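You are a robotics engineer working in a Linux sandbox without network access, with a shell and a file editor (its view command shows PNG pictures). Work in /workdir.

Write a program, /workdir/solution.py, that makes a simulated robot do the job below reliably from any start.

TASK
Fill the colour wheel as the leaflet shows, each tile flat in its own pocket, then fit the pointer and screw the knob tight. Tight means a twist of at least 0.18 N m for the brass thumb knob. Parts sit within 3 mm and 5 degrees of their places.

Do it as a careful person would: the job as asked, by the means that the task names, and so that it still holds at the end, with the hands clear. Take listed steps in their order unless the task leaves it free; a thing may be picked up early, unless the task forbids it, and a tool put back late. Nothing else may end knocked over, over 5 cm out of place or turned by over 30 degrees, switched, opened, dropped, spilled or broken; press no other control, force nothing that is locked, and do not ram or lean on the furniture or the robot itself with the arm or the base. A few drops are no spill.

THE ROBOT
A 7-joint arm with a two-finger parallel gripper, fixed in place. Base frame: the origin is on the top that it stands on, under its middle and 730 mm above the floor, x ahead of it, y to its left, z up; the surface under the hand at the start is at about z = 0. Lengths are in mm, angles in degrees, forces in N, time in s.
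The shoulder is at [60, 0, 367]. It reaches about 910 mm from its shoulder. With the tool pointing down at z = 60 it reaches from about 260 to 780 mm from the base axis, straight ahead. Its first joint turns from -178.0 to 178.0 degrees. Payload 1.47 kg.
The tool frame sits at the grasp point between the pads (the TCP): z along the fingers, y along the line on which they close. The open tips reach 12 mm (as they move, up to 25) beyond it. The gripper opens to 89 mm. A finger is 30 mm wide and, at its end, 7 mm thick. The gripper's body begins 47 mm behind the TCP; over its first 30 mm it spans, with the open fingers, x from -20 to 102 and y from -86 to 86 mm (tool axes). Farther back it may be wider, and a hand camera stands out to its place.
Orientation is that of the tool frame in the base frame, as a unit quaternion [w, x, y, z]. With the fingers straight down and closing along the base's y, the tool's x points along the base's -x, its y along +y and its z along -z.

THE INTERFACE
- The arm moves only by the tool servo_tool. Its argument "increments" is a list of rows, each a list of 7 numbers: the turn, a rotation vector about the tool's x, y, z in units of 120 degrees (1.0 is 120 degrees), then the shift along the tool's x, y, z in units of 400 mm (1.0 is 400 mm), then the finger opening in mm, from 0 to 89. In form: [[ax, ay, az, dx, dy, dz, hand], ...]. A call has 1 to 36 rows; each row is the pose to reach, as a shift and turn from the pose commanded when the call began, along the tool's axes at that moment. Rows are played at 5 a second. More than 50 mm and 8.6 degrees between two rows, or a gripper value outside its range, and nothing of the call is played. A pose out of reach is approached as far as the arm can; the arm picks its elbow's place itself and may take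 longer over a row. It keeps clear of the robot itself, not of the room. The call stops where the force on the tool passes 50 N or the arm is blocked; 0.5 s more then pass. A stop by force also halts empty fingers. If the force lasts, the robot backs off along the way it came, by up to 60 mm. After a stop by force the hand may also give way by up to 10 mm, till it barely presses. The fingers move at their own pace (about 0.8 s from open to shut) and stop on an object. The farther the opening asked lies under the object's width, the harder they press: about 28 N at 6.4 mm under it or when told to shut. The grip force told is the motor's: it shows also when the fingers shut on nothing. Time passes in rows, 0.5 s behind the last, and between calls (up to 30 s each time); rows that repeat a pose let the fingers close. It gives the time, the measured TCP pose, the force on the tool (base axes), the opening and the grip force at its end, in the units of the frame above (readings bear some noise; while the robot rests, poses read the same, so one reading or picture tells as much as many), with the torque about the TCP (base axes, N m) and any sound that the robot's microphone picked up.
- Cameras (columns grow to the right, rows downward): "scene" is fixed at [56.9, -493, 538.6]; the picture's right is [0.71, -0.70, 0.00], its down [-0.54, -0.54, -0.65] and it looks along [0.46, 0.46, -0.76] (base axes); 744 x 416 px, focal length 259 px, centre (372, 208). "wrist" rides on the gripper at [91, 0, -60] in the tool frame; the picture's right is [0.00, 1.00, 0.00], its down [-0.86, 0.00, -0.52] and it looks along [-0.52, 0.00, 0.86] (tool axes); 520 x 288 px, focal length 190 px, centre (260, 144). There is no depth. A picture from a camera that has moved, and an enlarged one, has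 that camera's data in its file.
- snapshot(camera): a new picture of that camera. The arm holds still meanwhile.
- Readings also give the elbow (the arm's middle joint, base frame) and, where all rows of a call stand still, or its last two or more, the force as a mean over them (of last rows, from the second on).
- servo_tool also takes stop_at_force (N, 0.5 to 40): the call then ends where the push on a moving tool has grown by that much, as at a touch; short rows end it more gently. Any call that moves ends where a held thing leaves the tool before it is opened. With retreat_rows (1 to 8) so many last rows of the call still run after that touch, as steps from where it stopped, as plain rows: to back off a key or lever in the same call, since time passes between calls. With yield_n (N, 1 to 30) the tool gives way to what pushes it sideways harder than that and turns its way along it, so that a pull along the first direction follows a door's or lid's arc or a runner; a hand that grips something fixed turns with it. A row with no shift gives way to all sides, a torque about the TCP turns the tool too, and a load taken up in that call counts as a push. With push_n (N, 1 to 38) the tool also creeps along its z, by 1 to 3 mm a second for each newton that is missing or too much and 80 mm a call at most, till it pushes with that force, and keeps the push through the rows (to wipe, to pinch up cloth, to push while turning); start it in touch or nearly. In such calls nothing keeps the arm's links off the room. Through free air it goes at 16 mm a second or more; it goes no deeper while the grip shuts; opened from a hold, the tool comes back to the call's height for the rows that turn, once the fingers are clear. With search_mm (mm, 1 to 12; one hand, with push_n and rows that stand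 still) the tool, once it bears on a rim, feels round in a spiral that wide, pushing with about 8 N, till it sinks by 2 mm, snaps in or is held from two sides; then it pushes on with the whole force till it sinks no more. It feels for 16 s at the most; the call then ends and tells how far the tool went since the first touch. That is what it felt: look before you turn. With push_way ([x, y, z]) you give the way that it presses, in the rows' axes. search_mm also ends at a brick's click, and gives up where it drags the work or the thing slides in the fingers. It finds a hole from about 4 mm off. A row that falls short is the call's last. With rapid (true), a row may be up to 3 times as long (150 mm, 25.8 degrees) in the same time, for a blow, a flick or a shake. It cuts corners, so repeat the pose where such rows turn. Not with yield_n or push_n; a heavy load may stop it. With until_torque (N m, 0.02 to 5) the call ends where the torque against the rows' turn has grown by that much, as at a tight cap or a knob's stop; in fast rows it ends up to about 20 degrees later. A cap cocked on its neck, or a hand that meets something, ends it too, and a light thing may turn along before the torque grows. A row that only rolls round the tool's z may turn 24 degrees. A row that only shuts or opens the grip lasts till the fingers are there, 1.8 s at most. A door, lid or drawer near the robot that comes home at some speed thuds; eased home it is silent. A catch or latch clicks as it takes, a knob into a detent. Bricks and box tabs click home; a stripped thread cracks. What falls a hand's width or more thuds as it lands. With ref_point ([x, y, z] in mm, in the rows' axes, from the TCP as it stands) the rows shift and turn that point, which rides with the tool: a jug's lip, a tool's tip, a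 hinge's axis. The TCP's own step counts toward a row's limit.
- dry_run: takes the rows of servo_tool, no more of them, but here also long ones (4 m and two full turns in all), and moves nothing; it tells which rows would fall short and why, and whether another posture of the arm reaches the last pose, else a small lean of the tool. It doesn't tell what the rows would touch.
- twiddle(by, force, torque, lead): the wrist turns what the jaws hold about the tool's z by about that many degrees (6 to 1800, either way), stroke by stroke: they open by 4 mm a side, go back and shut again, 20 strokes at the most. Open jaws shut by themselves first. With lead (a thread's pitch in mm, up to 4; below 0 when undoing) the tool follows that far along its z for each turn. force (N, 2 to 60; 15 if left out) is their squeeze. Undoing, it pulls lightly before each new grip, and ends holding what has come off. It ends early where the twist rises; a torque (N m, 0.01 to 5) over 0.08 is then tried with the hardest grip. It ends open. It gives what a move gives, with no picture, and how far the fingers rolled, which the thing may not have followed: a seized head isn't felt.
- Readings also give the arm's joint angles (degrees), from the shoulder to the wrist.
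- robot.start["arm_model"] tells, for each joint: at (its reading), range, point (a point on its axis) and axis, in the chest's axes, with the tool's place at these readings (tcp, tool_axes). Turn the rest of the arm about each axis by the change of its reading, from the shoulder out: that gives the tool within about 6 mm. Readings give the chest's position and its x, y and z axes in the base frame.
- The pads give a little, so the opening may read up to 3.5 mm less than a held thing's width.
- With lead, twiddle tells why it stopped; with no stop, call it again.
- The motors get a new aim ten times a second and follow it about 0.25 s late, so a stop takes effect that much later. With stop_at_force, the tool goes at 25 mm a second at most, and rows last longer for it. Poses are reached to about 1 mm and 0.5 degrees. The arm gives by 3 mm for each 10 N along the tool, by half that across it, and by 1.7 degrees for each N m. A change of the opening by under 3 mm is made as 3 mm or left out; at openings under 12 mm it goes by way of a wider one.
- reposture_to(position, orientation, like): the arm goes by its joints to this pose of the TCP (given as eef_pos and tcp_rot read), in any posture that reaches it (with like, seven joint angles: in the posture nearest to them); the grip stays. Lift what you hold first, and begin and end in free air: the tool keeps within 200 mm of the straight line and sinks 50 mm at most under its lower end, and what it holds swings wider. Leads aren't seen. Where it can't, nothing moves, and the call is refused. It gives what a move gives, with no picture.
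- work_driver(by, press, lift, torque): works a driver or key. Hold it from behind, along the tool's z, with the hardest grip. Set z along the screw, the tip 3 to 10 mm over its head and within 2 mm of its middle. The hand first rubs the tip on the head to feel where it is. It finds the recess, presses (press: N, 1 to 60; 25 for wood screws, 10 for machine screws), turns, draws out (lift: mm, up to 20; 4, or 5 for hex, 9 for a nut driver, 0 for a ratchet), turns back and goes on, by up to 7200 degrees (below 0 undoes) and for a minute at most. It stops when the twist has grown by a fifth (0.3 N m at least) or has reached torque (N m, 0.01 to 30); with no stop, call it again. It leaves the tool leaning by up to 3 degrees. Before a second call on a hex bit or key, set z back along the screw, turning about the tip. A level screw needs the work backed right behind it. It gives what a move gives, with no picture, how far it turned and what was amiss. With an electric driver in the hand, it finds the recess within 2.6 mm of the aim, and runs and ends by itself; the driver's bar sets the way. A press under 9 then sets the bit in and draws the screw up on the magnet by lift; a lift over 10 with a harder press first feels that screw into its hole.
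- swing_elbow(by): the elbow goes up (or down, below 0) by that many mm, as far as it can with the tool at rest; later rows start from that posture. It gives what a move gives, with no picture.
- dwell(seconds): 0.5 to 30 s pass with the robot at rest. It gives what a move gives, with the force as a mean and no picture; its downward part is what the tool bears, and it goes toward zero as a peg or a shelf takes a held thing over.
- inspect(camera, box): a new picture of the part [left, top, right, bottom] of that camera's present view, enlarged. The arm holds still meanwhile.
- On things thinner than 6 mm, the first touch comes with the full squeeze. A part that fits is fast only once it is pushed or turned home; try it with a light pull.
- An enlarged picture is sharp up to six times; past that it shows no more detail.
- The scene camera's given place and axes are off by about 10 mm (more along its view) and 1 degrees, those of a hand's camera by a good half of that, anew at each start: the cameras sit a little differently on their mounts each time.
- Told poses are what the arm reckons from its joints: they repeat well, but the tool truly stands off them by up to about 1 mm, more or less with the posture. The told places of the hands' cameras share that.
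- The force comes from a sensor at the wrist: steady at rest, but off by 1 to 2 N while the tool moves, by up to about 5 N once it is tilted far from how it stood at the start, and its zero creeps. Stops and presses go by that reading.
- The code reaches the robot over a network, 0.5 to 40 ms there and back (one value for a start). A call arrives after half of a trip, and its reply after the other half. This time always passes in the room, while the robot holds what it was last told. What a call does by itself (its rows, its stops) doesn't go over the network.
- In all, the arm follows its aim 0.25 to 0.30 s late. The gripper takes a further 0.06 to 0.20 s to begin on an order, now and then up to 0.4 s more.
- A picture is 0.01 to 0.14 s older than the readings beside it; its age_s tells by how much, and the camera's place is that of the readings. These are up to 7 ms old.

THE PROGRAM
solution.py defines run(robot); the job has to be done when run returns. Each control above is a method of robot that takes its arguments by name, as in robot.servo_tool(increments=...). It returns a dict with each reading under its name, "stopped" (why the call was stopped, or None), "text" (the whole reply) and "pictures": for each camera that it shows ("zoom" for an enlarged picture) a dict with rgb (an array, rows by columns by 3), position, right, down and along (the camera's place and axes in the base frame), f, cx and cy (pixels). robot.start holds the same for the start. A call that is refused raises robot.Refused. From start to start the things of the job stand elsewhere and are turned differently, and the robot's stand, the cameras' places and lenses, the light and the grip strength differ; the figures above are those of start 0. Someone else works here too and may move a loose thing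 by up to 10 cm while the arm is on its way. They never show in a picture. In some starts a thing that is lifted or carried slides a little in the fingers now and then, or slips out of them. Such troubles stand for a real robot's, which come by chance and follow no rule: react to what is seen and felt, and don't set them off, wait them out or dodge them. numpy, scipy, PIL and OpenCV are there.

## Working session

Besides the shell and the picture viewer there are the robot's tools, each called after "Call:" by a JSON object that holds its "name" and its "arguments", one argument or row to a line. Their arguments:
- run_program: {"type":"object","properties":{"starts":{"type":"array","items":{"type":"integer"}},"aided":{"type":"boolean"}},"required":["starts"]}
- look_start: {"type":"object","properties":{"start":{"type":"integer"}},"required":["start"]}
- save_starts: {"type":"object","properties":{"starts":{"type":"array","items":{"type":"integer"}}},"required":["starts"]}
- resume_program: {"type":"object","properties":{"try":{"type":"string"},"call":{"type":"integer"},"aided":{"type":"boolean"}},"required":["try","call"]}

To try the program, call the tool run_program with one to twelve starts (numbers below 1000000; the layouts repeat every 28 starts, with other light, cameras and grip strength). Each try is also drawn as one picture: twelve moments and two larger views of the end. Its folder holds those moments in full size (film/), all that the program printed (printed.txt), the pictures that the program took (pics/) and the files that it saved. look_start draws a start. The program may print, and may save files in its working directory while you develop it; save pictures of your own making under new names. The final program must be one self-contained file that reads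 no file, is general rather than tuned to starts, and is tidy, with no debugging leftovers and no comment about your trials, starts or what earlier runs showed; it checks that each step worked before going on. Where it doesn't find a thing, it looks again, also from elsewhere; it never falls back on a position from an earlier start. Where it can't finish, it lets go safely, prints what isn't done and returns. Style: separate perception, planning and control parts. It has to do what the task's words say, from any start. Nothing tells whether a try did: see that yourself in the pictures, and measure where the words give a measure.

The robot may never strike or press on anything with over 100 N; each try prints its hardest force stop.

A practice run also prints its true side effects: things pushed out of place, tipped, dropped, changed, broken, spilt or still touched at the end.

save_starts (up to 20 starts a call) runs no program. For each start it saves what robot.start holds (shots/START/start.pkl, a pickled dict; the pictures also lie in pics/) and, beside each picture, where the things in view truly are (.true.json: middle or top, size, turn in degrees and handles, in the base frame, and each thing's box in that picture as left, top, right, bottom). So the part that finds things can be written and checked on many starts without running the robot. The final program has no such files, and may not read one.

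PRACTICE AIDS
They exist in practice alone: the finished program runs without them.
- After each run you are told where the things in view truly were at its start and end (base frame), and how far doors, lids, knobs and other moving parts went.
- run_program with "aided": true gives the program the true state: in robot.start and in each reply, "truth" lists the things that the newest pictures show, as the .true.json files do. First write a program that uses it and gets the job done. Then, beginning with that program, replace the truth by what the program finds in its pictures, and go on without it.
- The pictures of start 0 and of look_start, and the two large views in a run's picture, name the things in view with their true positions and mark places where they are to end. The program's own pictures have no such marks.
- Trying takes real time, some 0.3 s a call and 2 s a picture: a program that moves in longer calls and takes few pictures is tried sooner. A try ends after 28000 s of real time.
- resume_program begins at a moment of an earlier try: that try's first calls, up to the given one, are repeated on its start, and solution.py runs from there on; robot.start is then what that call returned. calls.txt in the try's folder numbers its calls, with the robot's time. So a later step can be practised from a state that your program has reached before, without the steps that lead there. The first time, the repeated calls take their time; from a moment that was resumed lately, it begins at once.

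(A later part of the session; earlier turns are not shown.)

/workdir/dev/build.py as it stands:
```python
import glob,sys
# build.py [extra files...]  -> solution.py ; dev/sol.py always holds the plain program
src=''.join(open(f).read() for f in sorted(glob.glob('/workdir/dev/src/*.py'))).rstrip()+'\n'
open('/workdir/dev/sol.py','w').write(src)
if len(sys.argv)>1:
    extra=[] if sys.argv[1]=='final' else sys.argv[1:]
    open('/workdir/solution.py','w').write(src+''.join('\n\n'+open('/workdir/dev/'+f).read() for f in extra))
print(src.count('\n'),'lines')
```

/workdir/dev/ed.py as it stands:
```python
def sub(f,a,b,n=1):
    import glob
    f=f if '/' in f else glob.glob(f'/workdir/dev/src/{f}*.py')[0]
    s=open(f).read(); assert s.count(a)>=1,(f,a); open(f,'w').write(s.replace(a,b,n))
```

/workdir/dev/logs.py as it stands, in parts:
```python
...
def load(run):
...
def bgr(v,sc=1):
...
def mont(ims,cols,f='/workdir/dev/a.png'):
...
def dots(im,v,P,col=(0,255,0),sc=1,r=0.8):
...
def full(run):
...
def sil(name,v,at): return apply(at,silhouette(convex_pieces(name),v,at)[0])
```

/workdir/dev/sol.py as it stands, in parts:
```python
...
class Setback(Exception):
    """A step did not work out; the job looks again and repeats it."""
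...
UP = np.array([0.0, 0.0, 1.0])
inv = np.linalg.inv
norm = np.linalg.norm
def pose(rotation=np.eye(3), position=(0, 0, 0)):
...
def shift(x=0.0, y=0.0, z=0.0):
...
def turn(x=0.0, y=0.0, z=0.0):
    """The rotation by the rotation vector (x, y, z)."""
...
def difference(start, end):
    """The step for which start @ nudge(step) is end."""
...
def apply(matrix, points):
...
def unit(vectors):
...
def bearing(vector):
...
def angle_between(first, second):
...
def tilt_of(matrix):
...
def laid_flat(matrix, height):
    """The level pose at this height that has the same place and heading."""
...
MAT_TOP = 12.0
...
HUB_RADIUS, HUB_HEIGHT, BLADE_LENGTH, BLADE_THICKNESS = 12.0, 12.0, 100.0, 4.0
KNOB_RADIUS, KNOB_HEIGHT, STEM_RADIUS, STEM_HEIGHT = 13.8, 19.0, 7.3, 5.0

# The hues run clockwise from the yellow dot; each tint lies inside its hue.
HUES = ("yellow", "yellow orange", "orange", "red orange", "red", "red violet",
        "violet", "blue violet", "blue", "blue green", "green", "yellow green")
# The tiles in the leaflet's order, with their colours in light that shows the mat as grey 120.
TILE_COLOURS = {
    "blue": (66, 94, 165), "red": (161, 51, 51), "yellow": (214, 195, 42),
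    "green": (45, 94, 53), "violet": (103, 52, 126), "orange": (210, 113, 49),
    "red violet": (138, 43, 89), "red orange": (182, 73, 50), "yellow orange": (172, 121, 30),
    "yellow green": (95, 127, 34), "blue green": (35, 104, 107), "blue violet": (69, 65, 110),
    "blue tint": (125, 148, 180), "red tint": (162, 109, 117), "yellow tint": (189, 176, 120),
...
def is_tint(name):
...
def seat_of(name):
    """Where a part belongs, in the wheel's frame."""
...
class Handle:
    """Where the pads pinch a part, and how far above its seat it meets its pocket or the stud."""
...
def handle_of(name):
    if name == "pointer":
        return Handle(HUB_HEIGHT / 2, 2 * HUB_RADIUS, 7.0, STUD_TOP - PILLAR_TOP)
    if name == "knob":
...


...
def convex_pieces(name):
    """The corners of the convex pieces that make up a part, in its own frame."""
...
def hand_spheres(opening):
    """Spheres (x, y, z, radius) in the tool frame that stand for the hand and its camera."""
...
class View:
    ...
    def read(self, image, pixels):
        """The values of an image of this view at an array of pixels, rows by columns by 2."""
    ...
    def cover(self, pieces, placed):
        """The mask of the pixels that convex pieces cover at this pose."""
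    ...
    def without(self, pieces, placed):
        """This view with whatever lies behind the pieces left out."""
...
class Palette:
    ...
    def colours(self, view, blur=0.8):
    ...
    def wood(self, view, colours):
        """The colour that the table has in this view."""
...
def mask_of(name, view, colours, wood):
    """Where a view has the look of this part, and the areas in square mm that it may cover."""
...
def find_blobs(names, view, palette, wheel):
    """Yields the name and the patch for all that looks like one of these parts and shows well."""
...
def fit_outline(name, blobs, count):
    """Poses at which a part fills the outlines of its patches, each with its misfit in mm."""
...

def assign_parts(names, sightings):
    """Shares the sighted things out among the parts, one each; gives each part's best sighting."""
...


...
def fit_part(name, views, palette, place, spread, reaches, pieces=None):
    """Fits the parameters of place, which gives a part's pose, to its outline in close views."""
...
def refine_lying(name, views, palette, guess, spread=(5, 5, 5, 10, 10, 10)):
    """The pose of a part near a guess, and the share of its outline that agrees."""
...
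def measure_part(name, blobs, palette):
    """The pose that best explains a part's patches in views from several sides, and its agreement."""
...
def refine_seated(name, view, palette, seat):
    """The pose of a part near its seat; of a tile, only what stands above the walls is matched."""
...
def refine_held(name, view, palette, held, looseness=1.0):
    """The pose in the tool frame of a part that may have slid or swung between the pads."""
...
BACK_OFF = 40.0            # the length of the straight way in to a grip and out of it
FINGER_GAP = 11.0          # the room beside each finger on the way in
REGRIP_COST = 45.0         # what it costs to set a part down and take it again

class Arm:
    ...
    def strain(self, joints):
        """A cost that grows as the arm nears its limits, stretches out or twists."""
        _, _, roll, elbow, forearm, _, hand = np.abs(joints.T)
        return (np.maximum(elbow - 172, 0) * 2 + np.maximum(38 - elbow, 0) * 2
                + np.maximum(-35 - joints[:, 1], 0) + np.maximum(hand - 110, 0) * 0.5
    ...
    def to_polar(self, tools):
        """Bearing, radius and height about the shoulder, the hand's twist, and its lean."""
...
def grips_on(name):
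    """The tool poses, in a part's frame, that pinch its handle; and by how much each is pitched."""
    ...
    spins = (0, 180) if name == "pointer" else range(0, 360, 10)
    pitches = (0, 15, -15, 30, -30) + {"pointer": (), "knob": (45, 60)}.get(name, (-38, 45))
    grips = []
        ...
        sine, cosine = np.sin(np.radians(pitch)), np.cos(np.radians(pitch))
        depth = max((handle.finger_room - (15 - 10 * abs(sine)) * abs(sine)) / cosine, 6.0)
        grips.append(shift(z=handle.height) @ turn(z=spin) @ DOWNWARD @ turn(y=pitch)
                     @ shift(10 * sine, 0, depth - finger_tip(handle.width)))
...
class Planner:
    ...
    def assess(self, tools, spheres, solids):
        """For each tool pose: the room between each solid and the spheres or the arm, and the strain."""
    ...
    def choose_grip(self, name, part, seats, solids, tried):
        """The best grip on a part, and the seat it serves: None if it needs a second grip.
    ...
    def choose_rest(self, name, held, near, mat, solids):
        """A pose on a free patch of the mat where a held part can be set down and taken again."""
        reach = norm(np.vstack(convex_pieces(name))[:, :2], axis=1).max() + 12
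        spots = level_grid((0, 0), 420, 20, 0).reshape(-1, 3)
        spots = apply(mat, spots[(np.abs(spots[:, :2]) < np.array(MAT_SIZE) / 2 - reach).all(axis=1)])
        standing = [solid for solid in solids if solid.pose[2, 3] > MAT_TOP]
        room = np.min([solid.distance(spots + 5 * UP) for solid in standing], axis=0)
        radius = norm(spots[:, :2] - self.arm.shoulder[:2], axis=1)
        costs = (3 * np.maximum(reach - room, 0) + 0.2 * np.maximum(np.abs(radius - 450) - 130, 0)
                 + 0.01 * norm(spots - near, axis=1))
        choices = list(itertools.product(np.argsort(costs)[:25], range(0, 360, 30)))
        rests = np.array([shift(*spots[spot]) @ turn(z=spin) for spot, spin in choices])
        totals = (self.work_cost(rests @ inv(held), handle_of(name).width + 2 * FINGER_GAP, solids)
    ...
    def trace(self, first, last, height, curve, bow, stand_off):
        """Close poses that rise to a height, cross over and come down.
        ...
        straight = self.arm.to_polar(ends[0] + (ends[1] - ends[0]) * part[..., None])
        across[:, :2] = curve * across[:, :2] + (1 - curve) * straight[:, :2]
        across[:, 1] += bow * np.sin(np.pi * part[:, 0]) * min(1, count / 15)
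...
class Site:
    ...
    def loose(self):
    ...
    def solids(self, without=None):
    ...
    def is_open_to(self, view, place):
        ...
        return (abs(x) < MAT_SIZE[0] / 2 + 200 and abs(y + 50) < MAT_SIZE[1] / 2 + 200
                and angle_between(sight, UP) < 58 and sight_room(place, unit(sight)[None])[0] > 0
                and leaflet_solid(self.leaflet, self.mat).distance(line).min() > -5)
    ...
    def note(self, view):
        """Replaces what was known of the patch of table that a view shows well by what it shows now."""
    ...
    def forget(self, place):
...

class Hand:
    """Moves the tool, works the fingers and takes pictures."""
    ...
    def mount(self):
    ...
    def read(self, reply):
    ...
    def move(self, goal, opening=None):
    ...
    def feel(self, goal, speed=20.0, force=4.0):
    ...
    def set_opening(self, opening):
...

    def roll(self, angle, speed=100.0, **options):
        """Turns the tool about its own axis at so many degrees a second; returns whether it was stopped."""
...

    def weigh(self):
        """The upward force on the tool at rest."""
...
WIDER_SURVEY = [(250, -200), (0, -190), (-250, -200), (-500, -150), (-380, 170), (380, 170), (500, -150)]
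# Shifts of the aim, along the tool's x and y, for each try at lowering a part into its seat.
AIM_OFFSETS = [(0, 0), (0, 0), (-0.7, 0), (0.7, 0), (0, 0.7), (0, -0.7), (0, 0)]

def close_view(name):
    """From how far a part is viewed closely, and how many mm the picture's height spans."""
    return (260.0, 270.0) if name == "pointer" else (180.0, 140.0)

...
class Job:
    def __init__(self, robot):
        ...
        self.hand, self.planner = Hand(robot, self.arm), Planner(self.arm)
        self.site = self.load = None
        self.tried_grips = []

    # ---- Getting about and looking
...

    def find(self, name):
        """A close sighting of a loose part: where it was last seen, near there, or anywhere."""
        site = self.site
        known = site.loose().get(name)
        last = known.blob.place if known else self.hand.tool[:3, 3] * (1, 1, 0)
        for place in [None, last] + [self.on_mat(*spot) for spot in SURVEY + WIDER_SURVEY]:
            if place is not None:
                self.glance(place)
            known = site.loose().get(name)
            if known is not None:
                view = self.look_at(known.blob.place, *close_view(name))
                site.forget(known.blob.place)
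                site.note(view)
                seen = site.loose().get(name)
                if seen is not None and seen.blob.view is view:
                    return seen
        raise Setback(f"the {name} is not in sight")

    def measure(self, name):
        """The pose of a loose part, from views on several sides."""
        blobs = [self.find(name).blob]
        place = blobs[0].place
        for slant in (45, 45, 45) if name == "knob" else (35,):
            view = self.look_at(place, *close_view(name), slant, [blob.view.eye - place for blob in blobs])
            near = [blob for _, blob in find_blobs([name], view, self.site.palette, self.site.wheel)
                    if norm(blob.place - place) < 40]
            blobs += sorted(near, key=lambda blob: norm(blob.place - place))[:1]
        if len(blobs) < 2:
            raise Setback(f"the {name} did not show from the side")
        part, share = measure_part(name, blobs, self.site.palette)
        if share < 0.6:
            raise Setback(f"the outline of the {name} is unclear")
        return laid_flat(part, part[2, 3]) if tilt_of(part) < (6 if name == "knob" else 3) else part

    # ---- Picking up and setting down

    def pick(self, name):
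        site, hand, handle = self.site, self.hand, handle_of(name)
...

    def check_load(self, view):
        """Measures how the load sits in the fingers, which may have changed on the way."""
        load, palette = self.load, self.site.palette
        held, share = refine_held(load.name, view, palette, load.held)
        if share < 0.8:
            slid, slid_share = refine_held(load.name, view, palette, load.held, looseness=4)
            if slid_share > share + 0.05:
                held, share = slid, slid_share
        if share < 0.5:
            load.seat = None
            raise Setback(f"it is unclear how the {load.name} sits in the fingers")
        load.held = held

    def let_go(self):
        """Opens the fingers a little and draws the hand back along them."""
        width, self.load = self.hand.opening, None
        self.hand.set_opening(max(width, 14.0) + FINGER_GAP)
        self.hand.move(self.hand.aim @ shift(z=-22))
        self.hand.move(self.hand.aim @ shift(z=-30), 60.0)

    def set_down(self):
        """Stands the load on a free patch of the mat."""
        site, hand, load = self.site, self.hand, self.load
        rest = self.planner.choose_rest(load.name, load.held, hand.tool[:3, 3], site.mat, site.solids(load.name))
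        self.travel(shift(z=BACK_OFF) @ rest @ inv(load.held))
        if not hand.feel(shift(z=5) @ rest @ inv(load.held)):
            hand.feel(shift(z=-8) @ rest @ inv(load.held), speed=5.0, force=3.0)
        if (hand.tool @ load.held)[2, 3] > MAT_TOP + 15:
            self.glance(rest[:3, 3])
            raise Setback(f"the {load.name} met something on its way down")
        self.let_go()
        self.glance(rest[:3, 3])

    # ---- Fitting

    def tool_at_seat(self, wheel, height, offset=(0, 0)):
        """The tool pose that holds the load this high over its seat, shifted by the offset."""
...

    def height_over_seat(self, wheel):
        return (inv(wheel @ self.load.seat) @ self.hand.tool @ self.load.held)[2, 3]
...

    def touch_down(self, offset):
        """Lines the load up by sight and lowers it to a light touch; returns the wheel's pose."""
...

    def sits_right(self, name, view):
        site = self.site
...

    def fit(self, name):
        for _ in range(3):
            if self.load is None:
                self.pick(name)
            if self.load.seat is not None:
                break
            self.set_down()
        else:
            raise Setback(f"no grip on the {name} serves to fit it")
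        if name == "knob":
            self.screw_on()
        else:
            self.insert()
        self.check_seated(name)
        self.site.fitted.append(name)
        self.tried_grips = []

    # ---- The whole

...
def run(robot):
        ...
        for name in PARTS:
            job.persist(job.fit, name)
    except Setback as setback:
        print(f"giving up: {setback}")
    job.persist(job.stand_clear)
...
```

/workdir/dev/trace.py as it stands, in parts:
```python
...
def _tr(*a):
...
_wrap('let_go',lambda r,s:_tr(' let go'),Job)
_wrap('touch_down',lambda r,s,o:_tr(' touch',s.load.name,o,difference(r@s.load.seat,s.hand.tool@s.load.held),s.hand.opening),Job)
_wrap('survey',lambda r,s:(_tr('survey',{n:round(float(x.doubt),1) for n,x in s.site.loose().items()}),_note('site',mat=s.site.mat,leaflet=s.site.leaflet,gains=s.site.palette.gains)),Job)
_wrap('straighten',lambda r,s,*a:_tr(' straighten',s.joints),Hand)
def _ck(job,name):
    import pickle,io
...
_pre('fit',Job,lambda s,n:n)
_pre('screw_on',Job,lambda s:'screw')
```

```bash
cd /workdir/dev; cat > t34.py <<'E'
from logs import *
ims=[]
for run,name,lo,hi in (('017_start12','blue green',63,69),('017_start3','green',123,141)):
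    L,N,V,pal=full(run)
    for c in [c for c in sorted(V) if lo<c<=hi][-(2 if lo==63 else 7):]:
        v=V[c];col=pal.colours(v);m,_=mask_of(name,v,col,pal.wood(v,col));im=bgr(v)
        cv2.drawContours(im,cv2.findContours(m,cv2.RETR_LIST,cv2.CHAIN_APPROX_NONE)[0],-1,(0,0,255),1)
        for n in N:
            if n['call']==c and n['kind'] in('measure','pre'): dots(im,v,sil(name,v,n['pose']),(0,255,255))
        cv2.putText(im,str(c),(5,20),0,0.7,(255,255,255),2);ims.append(im)
mont(ims,3)
E
python t34.py; sed -n '/^def chroma/,/^class View/p;/^class Edges/,/^def fit_edges/p' src/30_*
```

```text
def chroma(rgb):
    """The opponent values in a scale that shade hardly changes."""
    return opponents(rgb) / (rgb.max(axis=-1, keepdims=True) + 8)


def brightness(view):
    """The logarithm of the weakest colour channel: high on white things only."""
    return np.log(view.rgb.min(axis=2) + 30)


@dataclass
class Edges:
class Edges:
    """Model points, each with the place in a view where its edge was seen."""
    """Model points, each with the place in a view where its edge was seen."""
    view: View
    view: View
    points: np.ndarray
    points: np.ndarray
    pixels: np.ndarray
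    pixels: np.ndarray
    normals: np.ndarray
    normals: np.ndarray
    sought: int
    sought: int


    def errors(self, placed):
    def errors(self, placed):
        """By how many mm the model, placed at this pose, misses the edges."""
        """By how many mm the model, placed at this pose, misses the edges."""
        points = apply(placed, self.points)
        points = apply(placed, self.points)
        misses = np.sum((self.view.project(points) - self.pixels) * self.normals, axis=1)
        misses = np.sum((self.view.project(points) - self.pixels) * self.normals, axis=1)
        return misses * self.view.pixel_size(points)
        return misses * self.view.pixel_size(points)


    def centred(self, image):
    def centred(self, image):
        """These edges, each moved to the middle of its step in an image that blurs evenly."""
        """These edges, each moved to the middle of its step in an image that blurs evenly."""
        if not len(self.pixels):
        if not len(self.pixels):
            return self
            return self
        offsets = np.arange(-3.0, 3.1, 0.5)
        offsets = np.arange(-3.0, 3.1, 0.5)
        lines = self.pixels[:, None] + self.normals[:, None] * offsets[:, None]
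        lines = self.pixels[:, None] + self.normals[:, None] * offsets[:, None]
        profiles = self.view.read(cv2.GaussianBlur(image, (0, 0), 0.5), lines)
        profiles = self.view.read(cv2.GaussianBlur(image, (0, 0), 0.5), lines)
        profiles -= profiles[:, :1]
        profiles -= profiles[:, :1]
        step = profiles[:, -1:]
        step = profiles[:, -1:]
        inside = np.sum(profiles * step, axis=2) / (np.sum(step ** 2, axis=2) + 1e-3)
        inside = np.sum(profiles * step, axis=2) / (np.sum(step ** 2, axis=2) + 1e-3)
        moves = offsets[-1] + 0.25 - 0.5 * np.clip(inside, 0, 1).sum(axis=1)
        moves = offsets[-1] + 0.25 - 0.5 * np.clip(inside, 0, 1).sum(axis=1)
        return replace(self, pixels=self.pixels + self.normals * np.clip(moves, -2, 2)[:, None])
        return replace(self, pixels=self.pixels + self.normals * np.clip(moves, -2, 2)[:, None])


    def agreement(self, placed, tolerance):
    def agreement(self, placed, tolerance):
        """The share of the edges sought that lie where the model has them."""
        """The share of the edges sought that lie where the model has them."""
        limits = np.maximum(tolerance, 0.9 * self.view.pixel_size(apply(placed, self.points)))
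        limits = np.maximum(tolerance, 0.9 * self.view.pixel_size(apply(placed, self.points)))
        return np.sum(np.abs(self.errors(placed)) < limits) / max(self.sought, 20)
        return np.sum(np.abs(self.errors(placed)) < limits) / max(self.sought, 20)




def find_edges(view, image, samples, placed, reach, least_step):
def find_edges(view, image, samples, placed, reach, least_step):
    """Looks within reach across each model edge for a step up of the image towards its left."""
    """Looks within reach across each model edge for a step up of the image towards its left."""
    points, directions = samples
    points, directions = samples
    world = apply(placed, points)
    world = apply(placed, points)
    pixels = view.project(world)
    pixels = view.project(world)
    along = unit(view.project(apply(placed, points + 0.1 * directions)) - pixels)
    along = unit(view.project(apply(placed, points + 0.1 * directions)) - pixels)
    normals = np.c_[along[:, 1], -along[:, 0]]
    normals = np.c_[along[:, 1], -along[:, 0]]
    reaches = np.clip(reach / view.pixel_size(world), 1.5, 40)
    reaches = np.clip(reach / view.pixel_size(world), 1.5, 40)
    offsets = np.arange(-np.ceil(reaches.max()) - 1.5, np.ceil(reaches.max()) + 1.6, 0.5)
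    offsets = np.arange(-np.ceil(reaches.max()) - 1.5, np.ceil(reaches.max()) + 1.6, 0.5)
    lines = pixels[:, None] + normals[:, None] * offsets[:, None]
    lines = pixels[:, None] + normals[:, None] * offsets[:, None]
    profiles = sum(view.read(image, lines + side * along[:, None]) for side in (-1.2, 0, 1.2)) / 3
    profiles = sum(view.read(image, lines + side * along[:, None]) for side in (-1.2, 0, 1.2)) / 3
    free = view.shows(lines)
    free = view.shows(lines)
    steps = np.where(free[:, 4:] & free[:, :-4], profiles[:, 4:] - profiles[:, :-4], np.inf)
    steps = np.where(free[:, 4:] & free[:, :-4], profiles[:, 4:] - profiles[:, :-4], np.inf)
    before, step, after = steps[:, :-2], steps[:, 1:-1], steps[:, 2:]
    before, step, after = steps[:, :-2], steps[:, 1:-1], steps[:, 2:]
    nearness = 1 - 0.6 * (offsets[3:-3] / reaches[:, None]) ** 2
    nearness = 1 - 0.6 * (offsets[3:-3] / reaches[:, None]) ** 2
    peaks = np.isfinite(step) & (step >= before) & (step > after) & (step > least_step)
    peaks = np.isfinite(step) & (step >= before) & (step > after) & (step > least_step)
    scores = np.where(peaks & (nearness > 0.39), step, 0) * nearness
    scores = np.where(peaks & (nearness > 0.39), step, 0) * nearness
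    visible = free[:, len(offsets) // 2]
    visible = free[:, len(offsets) // 2]
    rows = np.flatnonzero((scores.max(axis=1) > 0) & visible)
    rows = np.flatnonzero((scores.max(axis=1) > 0) & visible)
    best = rows, scores[rows].argmax(axis=1)
    best = rows, scores[rows].argmax(axis=1)
    fine = 0.25 * (before[best] - after[best]) / (before[best] - 2 * step[best] + after[best])
    fine = 0.25 * (before[best] - after[best]) / (before[best] - 2 * step[best] + after[best])
    seen = pixels[rows] + normals[rows] * (offsets[3:-3][best[1]] + fine)[:, None]
    seen = pixels[rows] + normals[rows] * (offsets[3:-3][best[1]] + fine)[:, None]
    return Edges(view, points[rows], seen, normals[rows], int(visible.sum()))
    return Edges(view, points[rows], seen, normals[rows], int(visible.sum()))




def fit_edges(search, place, spread, reaches):
def fit_edges(search, place, spread, reaches):
    """Fits parameters so that a model meets its edges, searching ever closer round it.

    place(values) gives the model's pose for each view; search(poses, reach) gives the Edges
    of each view. Returns the values and, for each view, the share of edges that agree.
    """
    values = np.zeros(len(spread))
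    for reach in reaches:
        found = search(place(values), reach)

        def residuals(trial):
            return np.concatenate([edges.errors(at) for edges, at in zip(found, place(trial))])

        values = solve(residuals, values, spread, tolerance=reach / 5)
    return values, [edges.agreement(at, reaches[-1] / 2) for edges, at in zip(found, place(values))]


def level_nudge(values):
    return shift(values[0], values[1]) @ turn(z=values[2])
```

View /workdir/dev/a.png

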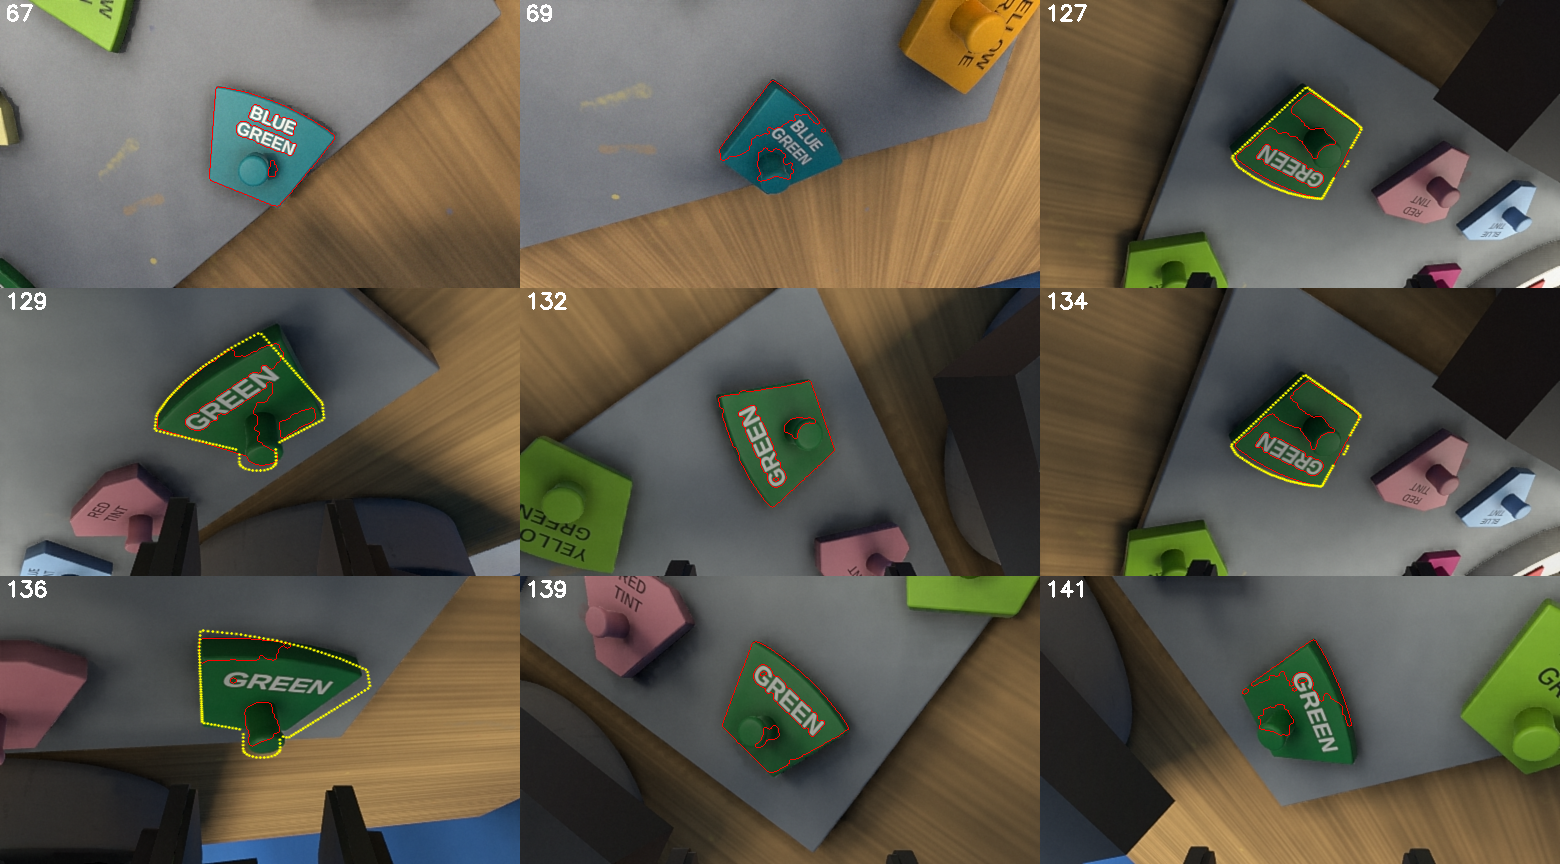

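```bash
cd /workdir/dev; cat > t35.py <<'E'
from logs import *
import gzip,sol
def unck(path):
    class U(pickle.Unpickler):
        def persistent_load(s,p): return None if p in('robot','rgb') else getattr(sol,p[4:])
    return U(gzip.open(path,'rb')).load()
if __name__=='__main__':
    L,N,V,pal=full('017_start11')
    for c in range(166,179):
        n,k,r=L[c];print(c,n,r.get('eef_pos'),r.get('joint angles'),len(k.get('increments',[])))
    mont([bgr(V[c]) for c in sorted(V) if c>163],3)
    job=unck(glob.glob('/workdir/runs/017_start24/ck_*knob.pkl')[0])
    L,N,V,pal=full('017_start24');part=[n for n in N if n['kind']=='measure'][-2]['pose'];print(part)
    G,P=grips_on('knob');so=job.site.solids('knob')
    rooms,strain=job.planner.assess(part@G,hand_spheres(27.6+22),so)
    for i in np.argsort(-rooms.min(1))[:6]: print(P[i],i//7*10,rooms[i].min(),rooms[i].argmin(),strain[i],(part@G[i])[:3,2],np.sort(rooms[i])[:3],np.argsort(rooms[i])[:3])
E
python t35.py
```

```text
166 servo_tool [327.3, 153.5, 275.6] [27.6, -29.0, 2.2, 152.9, 1.2, 55.9, 42.5] 8
167 snapshot None None 0
168 servo_tool [341.2, 145.2, 136.5] [24.6, 10.1, 1.9, 138.8, 1.2, 54.9, 47.5] 7
169 inspect None None 0
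170 servo_tool [-29.7, -205.6, 154.4] [-49.6, 25.4, -56.9, 137.3, 10.4, 77.2, 23.6] 24
171 reposture_to [-29.6, -205.7, 154.7] [-103.2, 13.9, -3.8, 137.4, -5.8, 76.5, 40.1] 0
172 inspect None None 0
173 servo_tool [-27.8, -201.2, 151.9] [-103.0, 13.7, -4.0, 138.5, -5.7, 75.7, 40.1] 4
174 snapshot None None 0
175 servo_tool [-161.8, -139.3, 142.3] [-123.8, 12.1, -24.5, 139.0, 5.7, 66.2, 26.1] 9
176 inspect None None 0
177 servo_tool [-87.4, -114.9, 155.8] [-123.1, -12.5, -19.5, 161.0, -5.0, 58.4, 36.6] 2
178 servo_tool None None 0
[[ -0.03   0.01   1.   492.83]
 [  0.06   1.    -0.   -95.58]
 [ -1.     0.06  -0.03  13.84]
 [  0.     0.     0.     1.  ]]
60 0 -2.9852579063268294 0 0.412940353670737 [-0.53  0.06 -0.85] [-2.99 12.24 39.43] [0 8 9]
60 350 -4.254722752164739 0 0.8356068634874331 [-0.53 -0.09 -0.84] [-4.25 12.47 39.3 ] [0 8 9]
60 10 -7.582071444954565 0 0.7483035706025443 [-0.53  0.21 -0.82] [-7.58 12.04 39.7 ] [0 8 9]
60 340 -8.727273313885291 0 1.6194183299260074 [-0.53 -0.24 -0.81] [-8.73 12.31 39.33] [0 8 9]
60 20 -11.664211111076852 0 1.421306690486636 [-0.52  0.35 -0.78] [-11.66  11.89  40.12] [0 8 9]
60 330 -12.65035362381306 0 2.377339481104872 [-0.53 -0.38 -0.76] [-12.65  12.14  27.15] [ 0  8 14]
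```

View /workdir/dev/a.png

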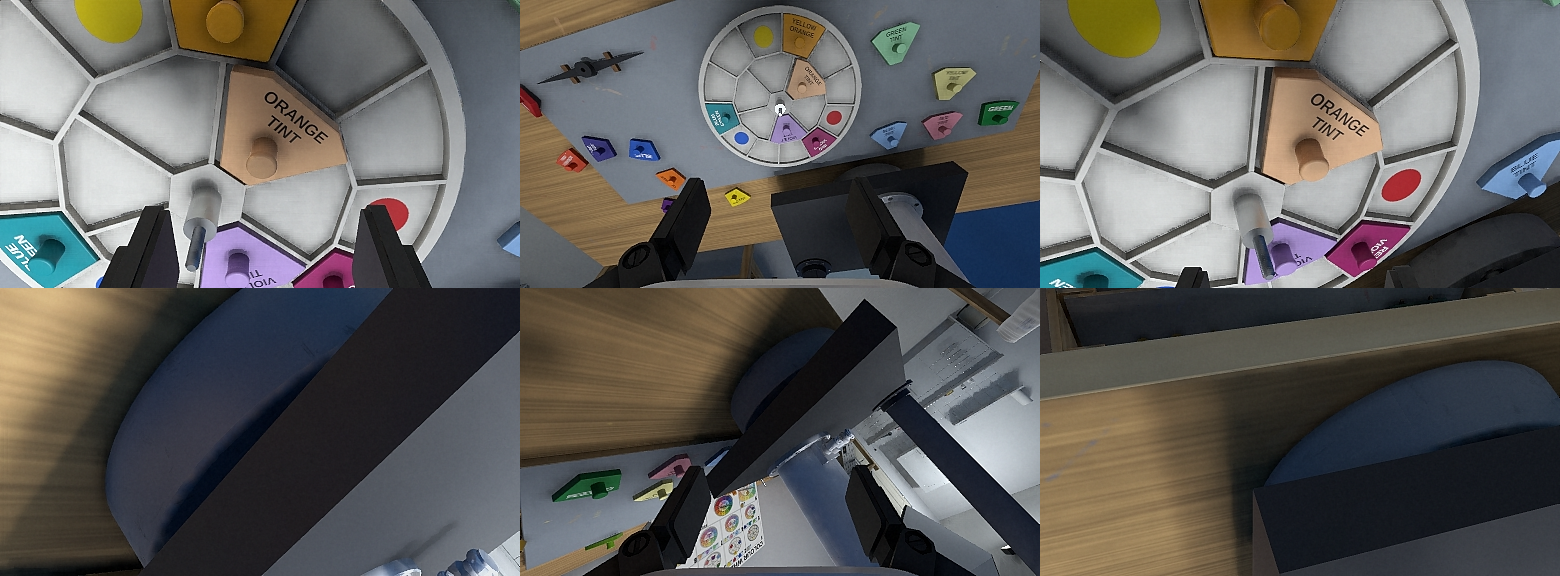

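```bash
cd /workdir/dev; cat > e1.py <<'E'
from ed import sub
# masks: tight and loose
sub('34','''def mask_of(name, view, colours, wood):
    """Where a view has the look of this part, and the areas in square mm that it may cover."""''','''def mask_of(name, view, colours, wood, leeway):
    """Where a view has the look of this part, and the areas in square mm that it may cover."""''')
sub('34','''(np.abs(sideways) < (0.04 if is_tint(name) else 0.06))''','''(np.abs(sideways) < leeway * (0.04 if is_tint(name) else 0.06))''')
sub('34','''    for name in names:
        mask, (least, most) = mask_of(name, view, colours, wood)
''','''    leeways = [(name, 1.0) for name in names] + [(name, 2.0) for name in names if name in TILE_COLOURS]
    for name, leeway in leeways:
        mask, (least, most) = mask_of(name, view, colours, wood, leeway)
''')
sub('34','''    """Yields the name and the patch for all that looks like one of these parts and shows well."""''','''    """Yields the name and the patch for all that looks like one of these parts and shows well.

    What a glossy tile mirrors shifts its hue, so each is also sought with more leeway.
    """''')
sub('36','''    return -np.minimum(norm(colours - paint, axis=2) / min(norm(paint), 0.35), 1.2)''','''    return -np.minimum(norm(colours - paint, axis=2) / min(norm(paint), 0.35), 1.1) ** 2''')
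E
cp sol.py sol_old.py; PYTHONPATH=. python e1.py; python build.py; cat > t36.py <<'E'
from logs import *
import sol,sol_old
res=[]
for d in sorted(glob.glob('/workdir/runs/01[5-8]_*')):
    try: L,N,V,pal=full(d)
    except Exception as e: continue
    seen=set()
    for n in N:
        if n['kind'] in('held','pre','seated') and n['name'] in TILE_COLOURS:
            key=(n['kind'],n['name'],n['call']//12)
            if key in seen: continue
            seen.add(key);v=V[n['call']];o=[]
            for m in (sol_old,sol):
                if n['kind']=='held': p,s=m.refine_held(n['name'],v,pal,n['guess'],3)
                elif n['kind']=='pre': p,s=m.refine_lying(n['name'],[v],pal,n['guess'],(3,3,.3,.3,.3,4))
                else: p,s=m.refine_seated(n['name'],v,pal,n['guess'])
                o.append((s,difference(n['guess'],p)))
            res.append((n['kind'],o[0][0],o[1][0],o[0][1][2],o[1][1][2]))
            if abs(o[0][0]-o[1][0])>0.1: print(d[-10:],n['call'],n['kind'],n['name'],round(o[0][0],2),round(o[1][0],2),o[0][1][:3],o[1][1][:3])
for k in('held','pre','seated'):
    a=np.array([r[1:] for r in res if r[0]==k]);print(k,len(a),a.mean(0),np.percentile(a[:,:2],5,axis=0),a[:,2:].std(0))
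E
python t36.py
```

```text
1787 lines
015_start3 111 pre yellow 0.67 0.86 [-2.82 -0.22 -0.55] [-1.25 -0.49 -0.16]
015_start3 133 pre green 0.77 0.99 [-1.86  0.36 -0.34] [-1.61 -0.21  0.05]
015_start3 589 held yellow tint 0.73 0.88 [ 5.97 -2.55  3.77] [ 6.16 -2.67  3.94]
016_start3 556 seated green tint 0.26 0.0 [ 3.29 -1.01 -0.63] [ 0. -0.  0.]
016_start8 53 held blue 0.96 0.85 [ 0.16  0.11 -0.38] [ 0.32  0.18 -0.4 ]
016_start8 336 seated red tint 0.21 0.38 [ 2.94 -1.88  0.3 ] [ 2.82 -1.96  0.38]
017_start3 148 pre green 0.76 0.94 [ 0.09  1.44 -0.4 ] [ 0.32  0.88 -0.01]
held 209 [0.93 0.93 0.43 0.48] [0.77 0.78] [1.15 1.13]
pre 84 [ 0.9   0.91 -0.07 -0.  ] [0.54 0.54] [0.3 0.3]
seated 57 [0.91 0.9  0.35 0.47] [0.52 0.53] [0.49 0.48]
```

```bash
cd /workdir/dev; cat > e2.py <<'E'
from ed import sub
import re
def between(f,a,b,new):
    p=__import__('glob').glob(f'src/{f}*')[0];s=open(p).read();i=s.index(a);j=s.index(b,i);open(p,'w').write(s[:i]+new+s[j:])
# ---- planning
sub('40','''        _, _, roll, elbow, forearm, _, hand = np.abs(joints.T)
        return (np.maximum(elbow - 172, 0) * 2''','''        base, _, roll, elbow, forearm, _, hand = np.abs(joints.T)
        return (np.maximum(base - 125, 0) + np.maximum(elbow - 172, 0) * 2''')
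sub('40','''        across[:, :2] = curve *''','''        straight[:, 0] = np.unwrap(straight[:, 0], period=360)
        if abs(straight[-1, 0] - arrived[0]) > 180:
            curve = 1
        across[:, :2] = curve *''')
sub('40','''"knob": (45, 60)}''','''"knob": (45, 60, 75, 90, 125)}''')
sub('40','''        depth = max((handle.finger_room - (15 - 10 * abs(sine)) * abs(sine)) / cosine, 6.0)
''','''        depth = (handle.finger_room - (15 - 10 * abs(sine)) * abs(sine)) / cosine if pitch < 60 else 0.0
        depth = max(depth, 6.0)
''')
sub('40','''REGRIP_COST = 45.0 ''','''STEEPEST_LEAN = 55.0       # how far the tool may lean when it sets a part down
REGRIP_COST = 45.0 ''')
sub('40','''        """A pose on a free patch of the mat where a held part can be set down and taken again."""
        reach = norm(np.vstack(convex_pieces(name))[:, :2], axis=1).max() + 12
''','''        """A pose on a free patch of the mat where a held part can be set down and taken again.

        The part stands as upright there as the grip allows.
        """
        corners, fingers = np.vstack(convex_pieces(name)), held[2, :3]
        lean = turn(*unit(np.cross(fingers, -UP)) * max(angle_between(fingers, -UP) - STEEPEST_LEAN, 0))
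        lean = shift(z=-apply(lean, corners)[:, 2].min()) @ lean
        reach = norm(corners[:, :2], axis=1).max() + (12 if tilt_of(lean) < 1 else 40)
''')
sub('40','''shift(*spots[spot]) @ turn(z=spin) for''','''shift(*spots[spot]) @ turn(z=spin) @ lean for''')
sub('20','''Handle(HUB_HEIGHT / 2, 2 * HUB_RADIUS, 7.0,''','''Handle(7.5, 2 * HUB_RADIUS, 6.0,''')
sub('45','''                and angle_between(sight, UP) < 58''','''                and norm(place[:2]) > 125 and place[0] > min(0, 100 - abs(place[1]) * 0.8)
                and angle_between(sight, UP) < 58''')
# ---- control
between('50','    def roll(self','    def weigh','''    def settle(self, rise=0.3):
        """Draws back by this much along the fingers and takes the pose reached as the new aim."""
        self.read(self.robot.servo_tool(increments=self.rows([self.aim @ shift(z=-rise)] * 3)))
        self.aim = self.tool

    def search(self, radius, force=8.0):
        """Presses a load on an edge and feels round until it sinks; returns how far it sank."""
        height = self.tool[2, 3]
        self.read(self.robot.servo_tool(increments=self.rows([self.aim] * 3), push_n=force, search_mm=radius))
        self.settle(GIVE * force)
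        return height - self.tool[2, 3]

    def roll(self, angle, speed=60.0, **options):
        """Turns the tool about its own axis at so many degrees a second; returns why it stopped, if it did."""
        turns = np.linspace(0, angle / 120, int(np.ceil(abs(angle) / (speed / 5))) + 1)[1:]
        rows = [[0, 0, part, 0, 0, 0, float(self.asked_opening)] for part in turns.tolist()]
        reply = self.read(self.robot.servo_tool(increments=rows + rows[-1:], **options))
        self.aim = self.tool
        return reply["stopped"]

    def twiddle(self, angle, torque):
        """Turns a knob stroke by stroke until it resists with this torque; returns whether it does."""
        reply = self.read(self.robot.twiddle(by=angle, force=20, torque=torque, lead=THREAD_PITCH))
        self.asked_opening = self.opening
        self.settle()
        return "rose to the torque" in reply["text"]

''')
sub('50','''class Hand:''','''GIVE = 0.3                 # how far the arm gives for each newton along the tool


class Hand:''')
sub('20','''STEM_HEIGHT = 13.8, 19.0, 7.3, 5.0
''','''STEM_HEIGHT = 13.8, 19.0, 7.3, 5.0
THREAD_PITCH = 1.1
''')
# ---- job
between('60','# Shifts of the aim','\n\ndef close_view','''TIGHT = 0.27               # the twist, in N m, that the knob is screwed to
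''')
sub('60','''        self.site = self.load = None
        self.tried_grips = []
''','''        self.site = self.load = self.left_at = None
        self.tried_grips, self.tried_sights = [], []
''')
between('60','    def find(self','    # ---- Picking','''    def find(self, name):
        """A close sighting of a loose part: where it was last seen or let go, near there, or anywhere."""
        site, known = self.site, self.site.loose().get(name)
        places = [self.left_at] + ([known.blob.place] if known else [])
        for place in places + [self.on_mat(*spot) for spot in SURVEY + WIDER_SURVEY]:
            if place is not None:
                self.glance(place)
            known = site.loose().get(name)
            if known is not None:
                view = self.look_at(known.blob.place, *close_view(name))
                site.forget(known.blob.place)
                site.note(view)
                seen = site.loose().get(name)
                if seen is not None and seen.blob.view is view:
                    self.left_at = None
                    return seen
        raise Setback(f"the {name} is not in sight")

    def measure(self, name):
        """The pose of a loose part, from views on as many sides as it takes to be sure of it."""
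        blobs = [self.find(name).blob]
        place, part, share = blobs[0].place, None, 0.0
        above = blobs[0].view.eye - place
        for sides, slant in enumerate((45, 45, 45) if name == "knob" else (35, 35, 25), 1):
            view = self.look_at(place, *close_view(name), slant, [above] + self.tried_sights[-3:])
            self.tried_sights.append(view.eye - place)
            blob = best_blob_near(name, view, self.site.palette, self.site.wheel, place)
            blobs += [blob] if blob else []
            if len(blobs) > 1 and (sides == 3 or (blob and name != "knob")):
                part, share = measure_part(name, blobs, self.site.palette)
                if share > 0.85:
                    break
        if share < 0.6:
            raise Setback(f"the outline of the {name} is unclear")
        return laid_flat(part, part[2, 3]) if tilt_of(part) < (6 if name == "knob" else 3) else part

''')
sub('34','''def assign_parts(''','''def best_blob_near(name, view, palette, wheel, place):
    """Of the patches about this place, the one that has most nearly the part's shape, or None."""
    near = [blob for _, blob in find_blobs([name], view, palette, wheel) if norm(blob.place - place) < 40]
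    return min(near, key=lambda blob: fit_outline(name, [blob], 3)[0][1], default=None)


def assign_parts(''')
between('60','    def check_load(self','    def set_down','''    def check_load(self, view):
        """Measures how the load sits in the fingers, which may have changed on the way.

        The knob mirrors the fingers, so its outline cannot show a large slide; a touch does that.
        """
        load, palette = self.load, self.site.palette
        held, share = refine_held(load.name, view, palette, load.held)
        if share < 0.8 and load.name != "knob":
            slid, slid_share = refine_held(load.name, view, palette, load.held, looseness=4)
            if slid_share > share + 0.05:
                held, share = slid, slid_share
        if share > 0.5:
            load.held = held
        elif load.name != "knob":
            load.seat = None
            raise Setback(f"it is unclear how the {load.name} sits in the fingers")

    def let_go(self):
        """Opens the fingers a little and draws the hand back along them."""
        if self.load is not None:
            self.left_at = np.r_[(self.hand.tool @ self.load.held)[:2, 3], MAT_TOP]
        self.load = None
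        self.hand.set_opening(max(self.hand.opening, 14.0) + FINGER_GAP)
        self.hand.move(self.hand.aim @ shift(z=-22))
        self.hand.move(self.hand.aim @ shift(z=-30), 60.0)

''')
sub('60','''        if (hand.tool @ load.held)[2, 3] > MAT_TOP + 15:''','''        if (hand.tool @ load.held)[2, 3] > rest[2, 3] + 15:''')
sub('60','''        self.let_go()
        self.glance(rest[:3, 3])
''','''        self.let_go()
''')
between('60','    def tool_at_seat(self','    def height_over_seat','''    def tool_at_seat(self, wheel, height):
        """The tool pose that holds the load this high over its seat."""
        return wheel @ shift(z=height) @ self.load.seat @ inv(self.load.held)

''')
between('60','    def touch_down(self','    def sits_right','''    def touch_down(self):
        """Lines the load up by sight and lowers it to a light touch; returns the wheel's pose."""
        hand, name = self.hand, self.load.name
        entry = handle_of(name).entry
        wheel = self.sight_seat(170 if name == "pointer" else 110, (7, 4, 2, 1.2))
        if wheel is None:
            raise Setback("the wheel has moved")
        hand.move(self.tool_at_seat(wheel, entry + 4))
        hand.feel(self.tool_at_seat(wheel, entry - 7.5), speed=4.0, force=3.0)
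        return wheel

    def lift_off(self, wheel, touched_at):
        """Raises a load that stayed on the edge; an early touch shows that it slid down in the fingers."""
        load, entry = self.load, handle_of(self.load.name).entry
        if touched_at > entry + 0.5:
            sight = (inv(self.hand.mount) @ load.held)[:3, 3] @ self.hand.mount[:3, :3].T
            load.held = shift(*sight * (entry - touched_at) / (self.hand.tool[2, :3] @ sight)) @ load.held
        self.hand.move(shift(z=max(entry + 5 - self.height_over_seat(wheel), 4)) @ self.hand.aim)

    def insert(self):
        """Works a tile into its pocket, or the pointer down the stud, and lets go.

        A tile that will not go in is let go on the wall, where it either drops in or is taken anew.
        """
        name = self.load.name
        self.bring_over_seat()
        for tries_left in (2, 1, 0):
            wheel = self.touch_down()
            touched_at = self.height_over_seat(wheel)
            sank = self.hand.search(4.0) if touched_at > 1.2 else 0.0
            height = self.height_over_seat(wheel)
            if height < 2 or (height < 6 and sank > 3) or (height < 9 and not tries_left):
                return self.let_go()
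            self.lift_off(wheel, touched_at)
        self.load.seat = None
        raise Setback(f"the {name} does not go in")

    def start_thread(self):
        """Works the knob on to the stud and turns it until a light pull shows that the thread holds it."""
        hand, load = self.hand, self.load
        self.bring_over_seat()
        for _ in range(3):
            hand.roll(-WRIST_SWING - hand.joints[6], speed=100.0)
            hand.settle()
            load.seat = seat_of("knob") @ turn(z=bearing((inv(self.site.wheel) @ hand.tool @ load.held)[:, 0]))
            unloaded = hand.weigh()
            wheel = self.touch_down()
            touched_at = self.height_over_seat(wheel)
            hand.search(5.0)
            hand.roll(2 * WRIST_SWING, push_n=5)
            hand.settle(3.5)
            if hand.weigh() < unloaded - 2.5:
                hand.set_opening(2 * KNOB_RADIUS + FINGER_GAP)
                hand.settle()
                return self.let_go()
            self.lift_off(wheel, touched_at)
        load.seat = None
        raise Setback("the knob does not take the thread")

    def reach_for_knob(self):
        """Puts the open fingers round the knob on the stud, wherever the wheel stands by then."""
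        hand, opening = self.hand, 2 * KNOB_RADIUS + 2 * FINGER_GAP

        def grip():
            knob = self.site.wheel @ seat_of("knob") @ shift(z=2.5)
            spin = bearing(knob[:2, 3] - self.arm.shoulder[:2]) + WRIST_SWING / 2
            return shift(*knob[:3, 3]) @ turn(z=spin) @ grips_on("knob")[0][0]

        for _ in range(3):
            self.travel(grip() @ shift(z=-BACK_OFF), opening)
            if self.track_wheel(hand.look(self.site.wheel[:3, 3], 230), (8, 5, 3, 1.5)) is not None:
                hand.move(grip() @ shift(z=-25))
                if hand.feel(grip()):
                    raise Setback("the fingers met something on their way to the knob")
                return
            self.relocate_wheel()
        raise Setback("the wheel does not stay in place")

    def tighten(self):
        """Screws the knob down, lining the hand up anew every few turns."""
        for _ in range(6):
            self.reach_for_knob()
            tight = self.hand.twiddle(900, TIGHT)
            self.let_go()
            if tight:
                return
        raise Setback("the knob does not get tight")

''')
between('60','    def fit(self','    # ---- The whole','''    def fit(self, name):
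        for _ in range(4):
            if self.load is None:
                self.pick(name)
            if self.load.seat is not None:
                break
            self.set_down()
        else:
            raise Setback(f"no grip on the {name} serves to fit it")
        if name == "knob":
            self.start_thread()
        else:
            self.insert()
            self.check_seated(name)
        self.site.fitted.append(name)
        self.tried_grips, self.tried_sights, self.left_at = [], [], None

''')
sub('60','''            job.persist(job.fit, name)
''','''            job.persist(job.fit, name)
        job.persist(job.tighten)
''')
sub('60','''TIGHT = 0.27 ''','''WRIST_SWING = 160.0        # how far the last joint is turned either way
TIGHT = 0.27 ''')
E
PYTHONPATH=. python e2.py
python - <<'E'
s=open('/workdir/dev/trace.py').read()
s=s.replace("lambda r,s,o:_tr(' touch',s.load.name,o,","lambda r,s:_tr(' touch',s.load.name,")
s=s.replace("_pre('screw_on',Job,lambda s:'screw')","_pre('start_thread',Job,lambda s:'thread')\n_pre('tighten',Job,lambda s:'tighten')\n_wrap('search',lambda r,s,*a:_tr(' search',float(r)),Hand)\n_wrap('weigh',lambda r,s,*a:_tr(' weigh',float(r),s.tool[:3,3]),Hand)\n_wrap('twiddle',lambda r,s,*a:_tr(' twiddle',r,s.tool[:3,3],float(180-tilt_of(s.tool)),PROXY.log[-2][2]['stopped'],[l for l in PROXY.log[-2][2]['text'].split('\\n') if ':' not in l or 'roll' in l or 'sound' in l]),Hand)")
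s=s.replace("_wrap('straighten',lambda r,s,*a:_tr(' straighten',s.joints),Hand)\n","")
open('/workdir/dev/trace.py','w').write(s)
E
cat > x_knob2.py <<'E'
LIMIT_S=900
def _yaws(self,tag):
    hand,site=self.hand,self.site
    v=hand.look(apply(site.wheel,(0,0,60)),230)
    w=self.track_wheel(v,(8,4,2,1.2))
    if w is None: return _tr(tag,'no wheel')
    s=w@seat_of('knob')
    at,sh=fit_part('knob',[v],site.palette,lambda st:s@shift(z=2+st[0]),(8,),(6,4,2,1.2))
    p,ps=refine_seated('pointer',v.without(convex_pieces('knob'),at),site.palette,w@seat_of('pointer'))
    _tr(tag,'wheel',w[:2,3],float(bearing(w[:,0])),'knob',difference(s,at)[2],float(sh))
_tw=Hand.twiddle
def _tw2(self,*a):
    _yaws(JOB,'before');return _tw(self,*a)
Hand.twiddle=_tw2
def run(robot):
    global JOB
    JOB=job=Job(robot);hand=job.hand
    job.persist(job.survey)
    k=int(abs(job.site.wheel[0,3]+job.site.wheel[1,3])*10)%3
    for name in (('green','blue tint'),('blue green','yellow tint'),('red violet','orange tint'))[k]+('pointer','knob'):
        job.persist(job.fit,name)
    job.persist(job.tighten)
    job.reach_for_knob();_yaws(job,'end')
    hand.set_opening(0.);hand.weigh();t0=hand.torque[2];j=hand.joints[6];z=bearing(hand.tool[:,0])
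    for k in range(8):
        st=hand.roll(-2,speed=5,push_n=12);_tr('undo',st,bearing(hand.tool[:,0])-z,hand.force,hand.torque[2]-t0)
    _yaws(job,'undone')
    for k in range(14):
        st=hand.roll(2.5,speed=5,push_n=12);_tr('redo',st,bearing(hand.tool[:,0])-z,hand.force,hand.torque[2]-t0,PROXY.log[-1][2].get('sound'))
        if abs(hand.torque[2]-t0)>0.4: break
    _yaws(job,'redone')
    hand.set_opening(40.);hand.settle();job.let_go()
E
python build.py trace.py x_knob2.py logshim.py; cat >> t35.py <<'E'
    g,seat=job.planner.choose_grip('knob',part,[],so,[]);print(180-tilt_of(g),(part@g)[:3,2])
    r=job.planner.choose_rest('knob',inv(g),part[:3,3],job.site.mat,so);print(r,tilt_of(r),job.arm.to_polar((r@g)[None]))
E
python t35.py | tail -6
```

```text
1884 lines
75 10 1.5977521379515736 0 0.2538694166742724 [-0.29  0.06 -0.95] [ 1.6  12.86 54.24] [0 8 9]
74.99999999999999 [-0.29  0.06 -0.95]
[[  0.47  -0.87   0.17 410.49]
 [  0.81   0.5    0.3  416.41]
 [ -0.34   0.     0.94  14.5 ]
 [  0.     0.     0.     1.  ]] 19.999999999999993 [[ 49.81 538.81  44.37  10.19   9.73 -54.13]]
```

```bash
cd /workdir/dev; PYTHONPATH=. python - <<'E'
from ed import sub
sub('60','(inv(self.hand.mount) @ load.held)[:3, 3] @ self.hand.mount[:3, :3].T','(load.held - self.hand.mount)[:3, 3]')
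E
python build.py trace.py x_knob2.py logshim.py
```

```text
1884 lines
```

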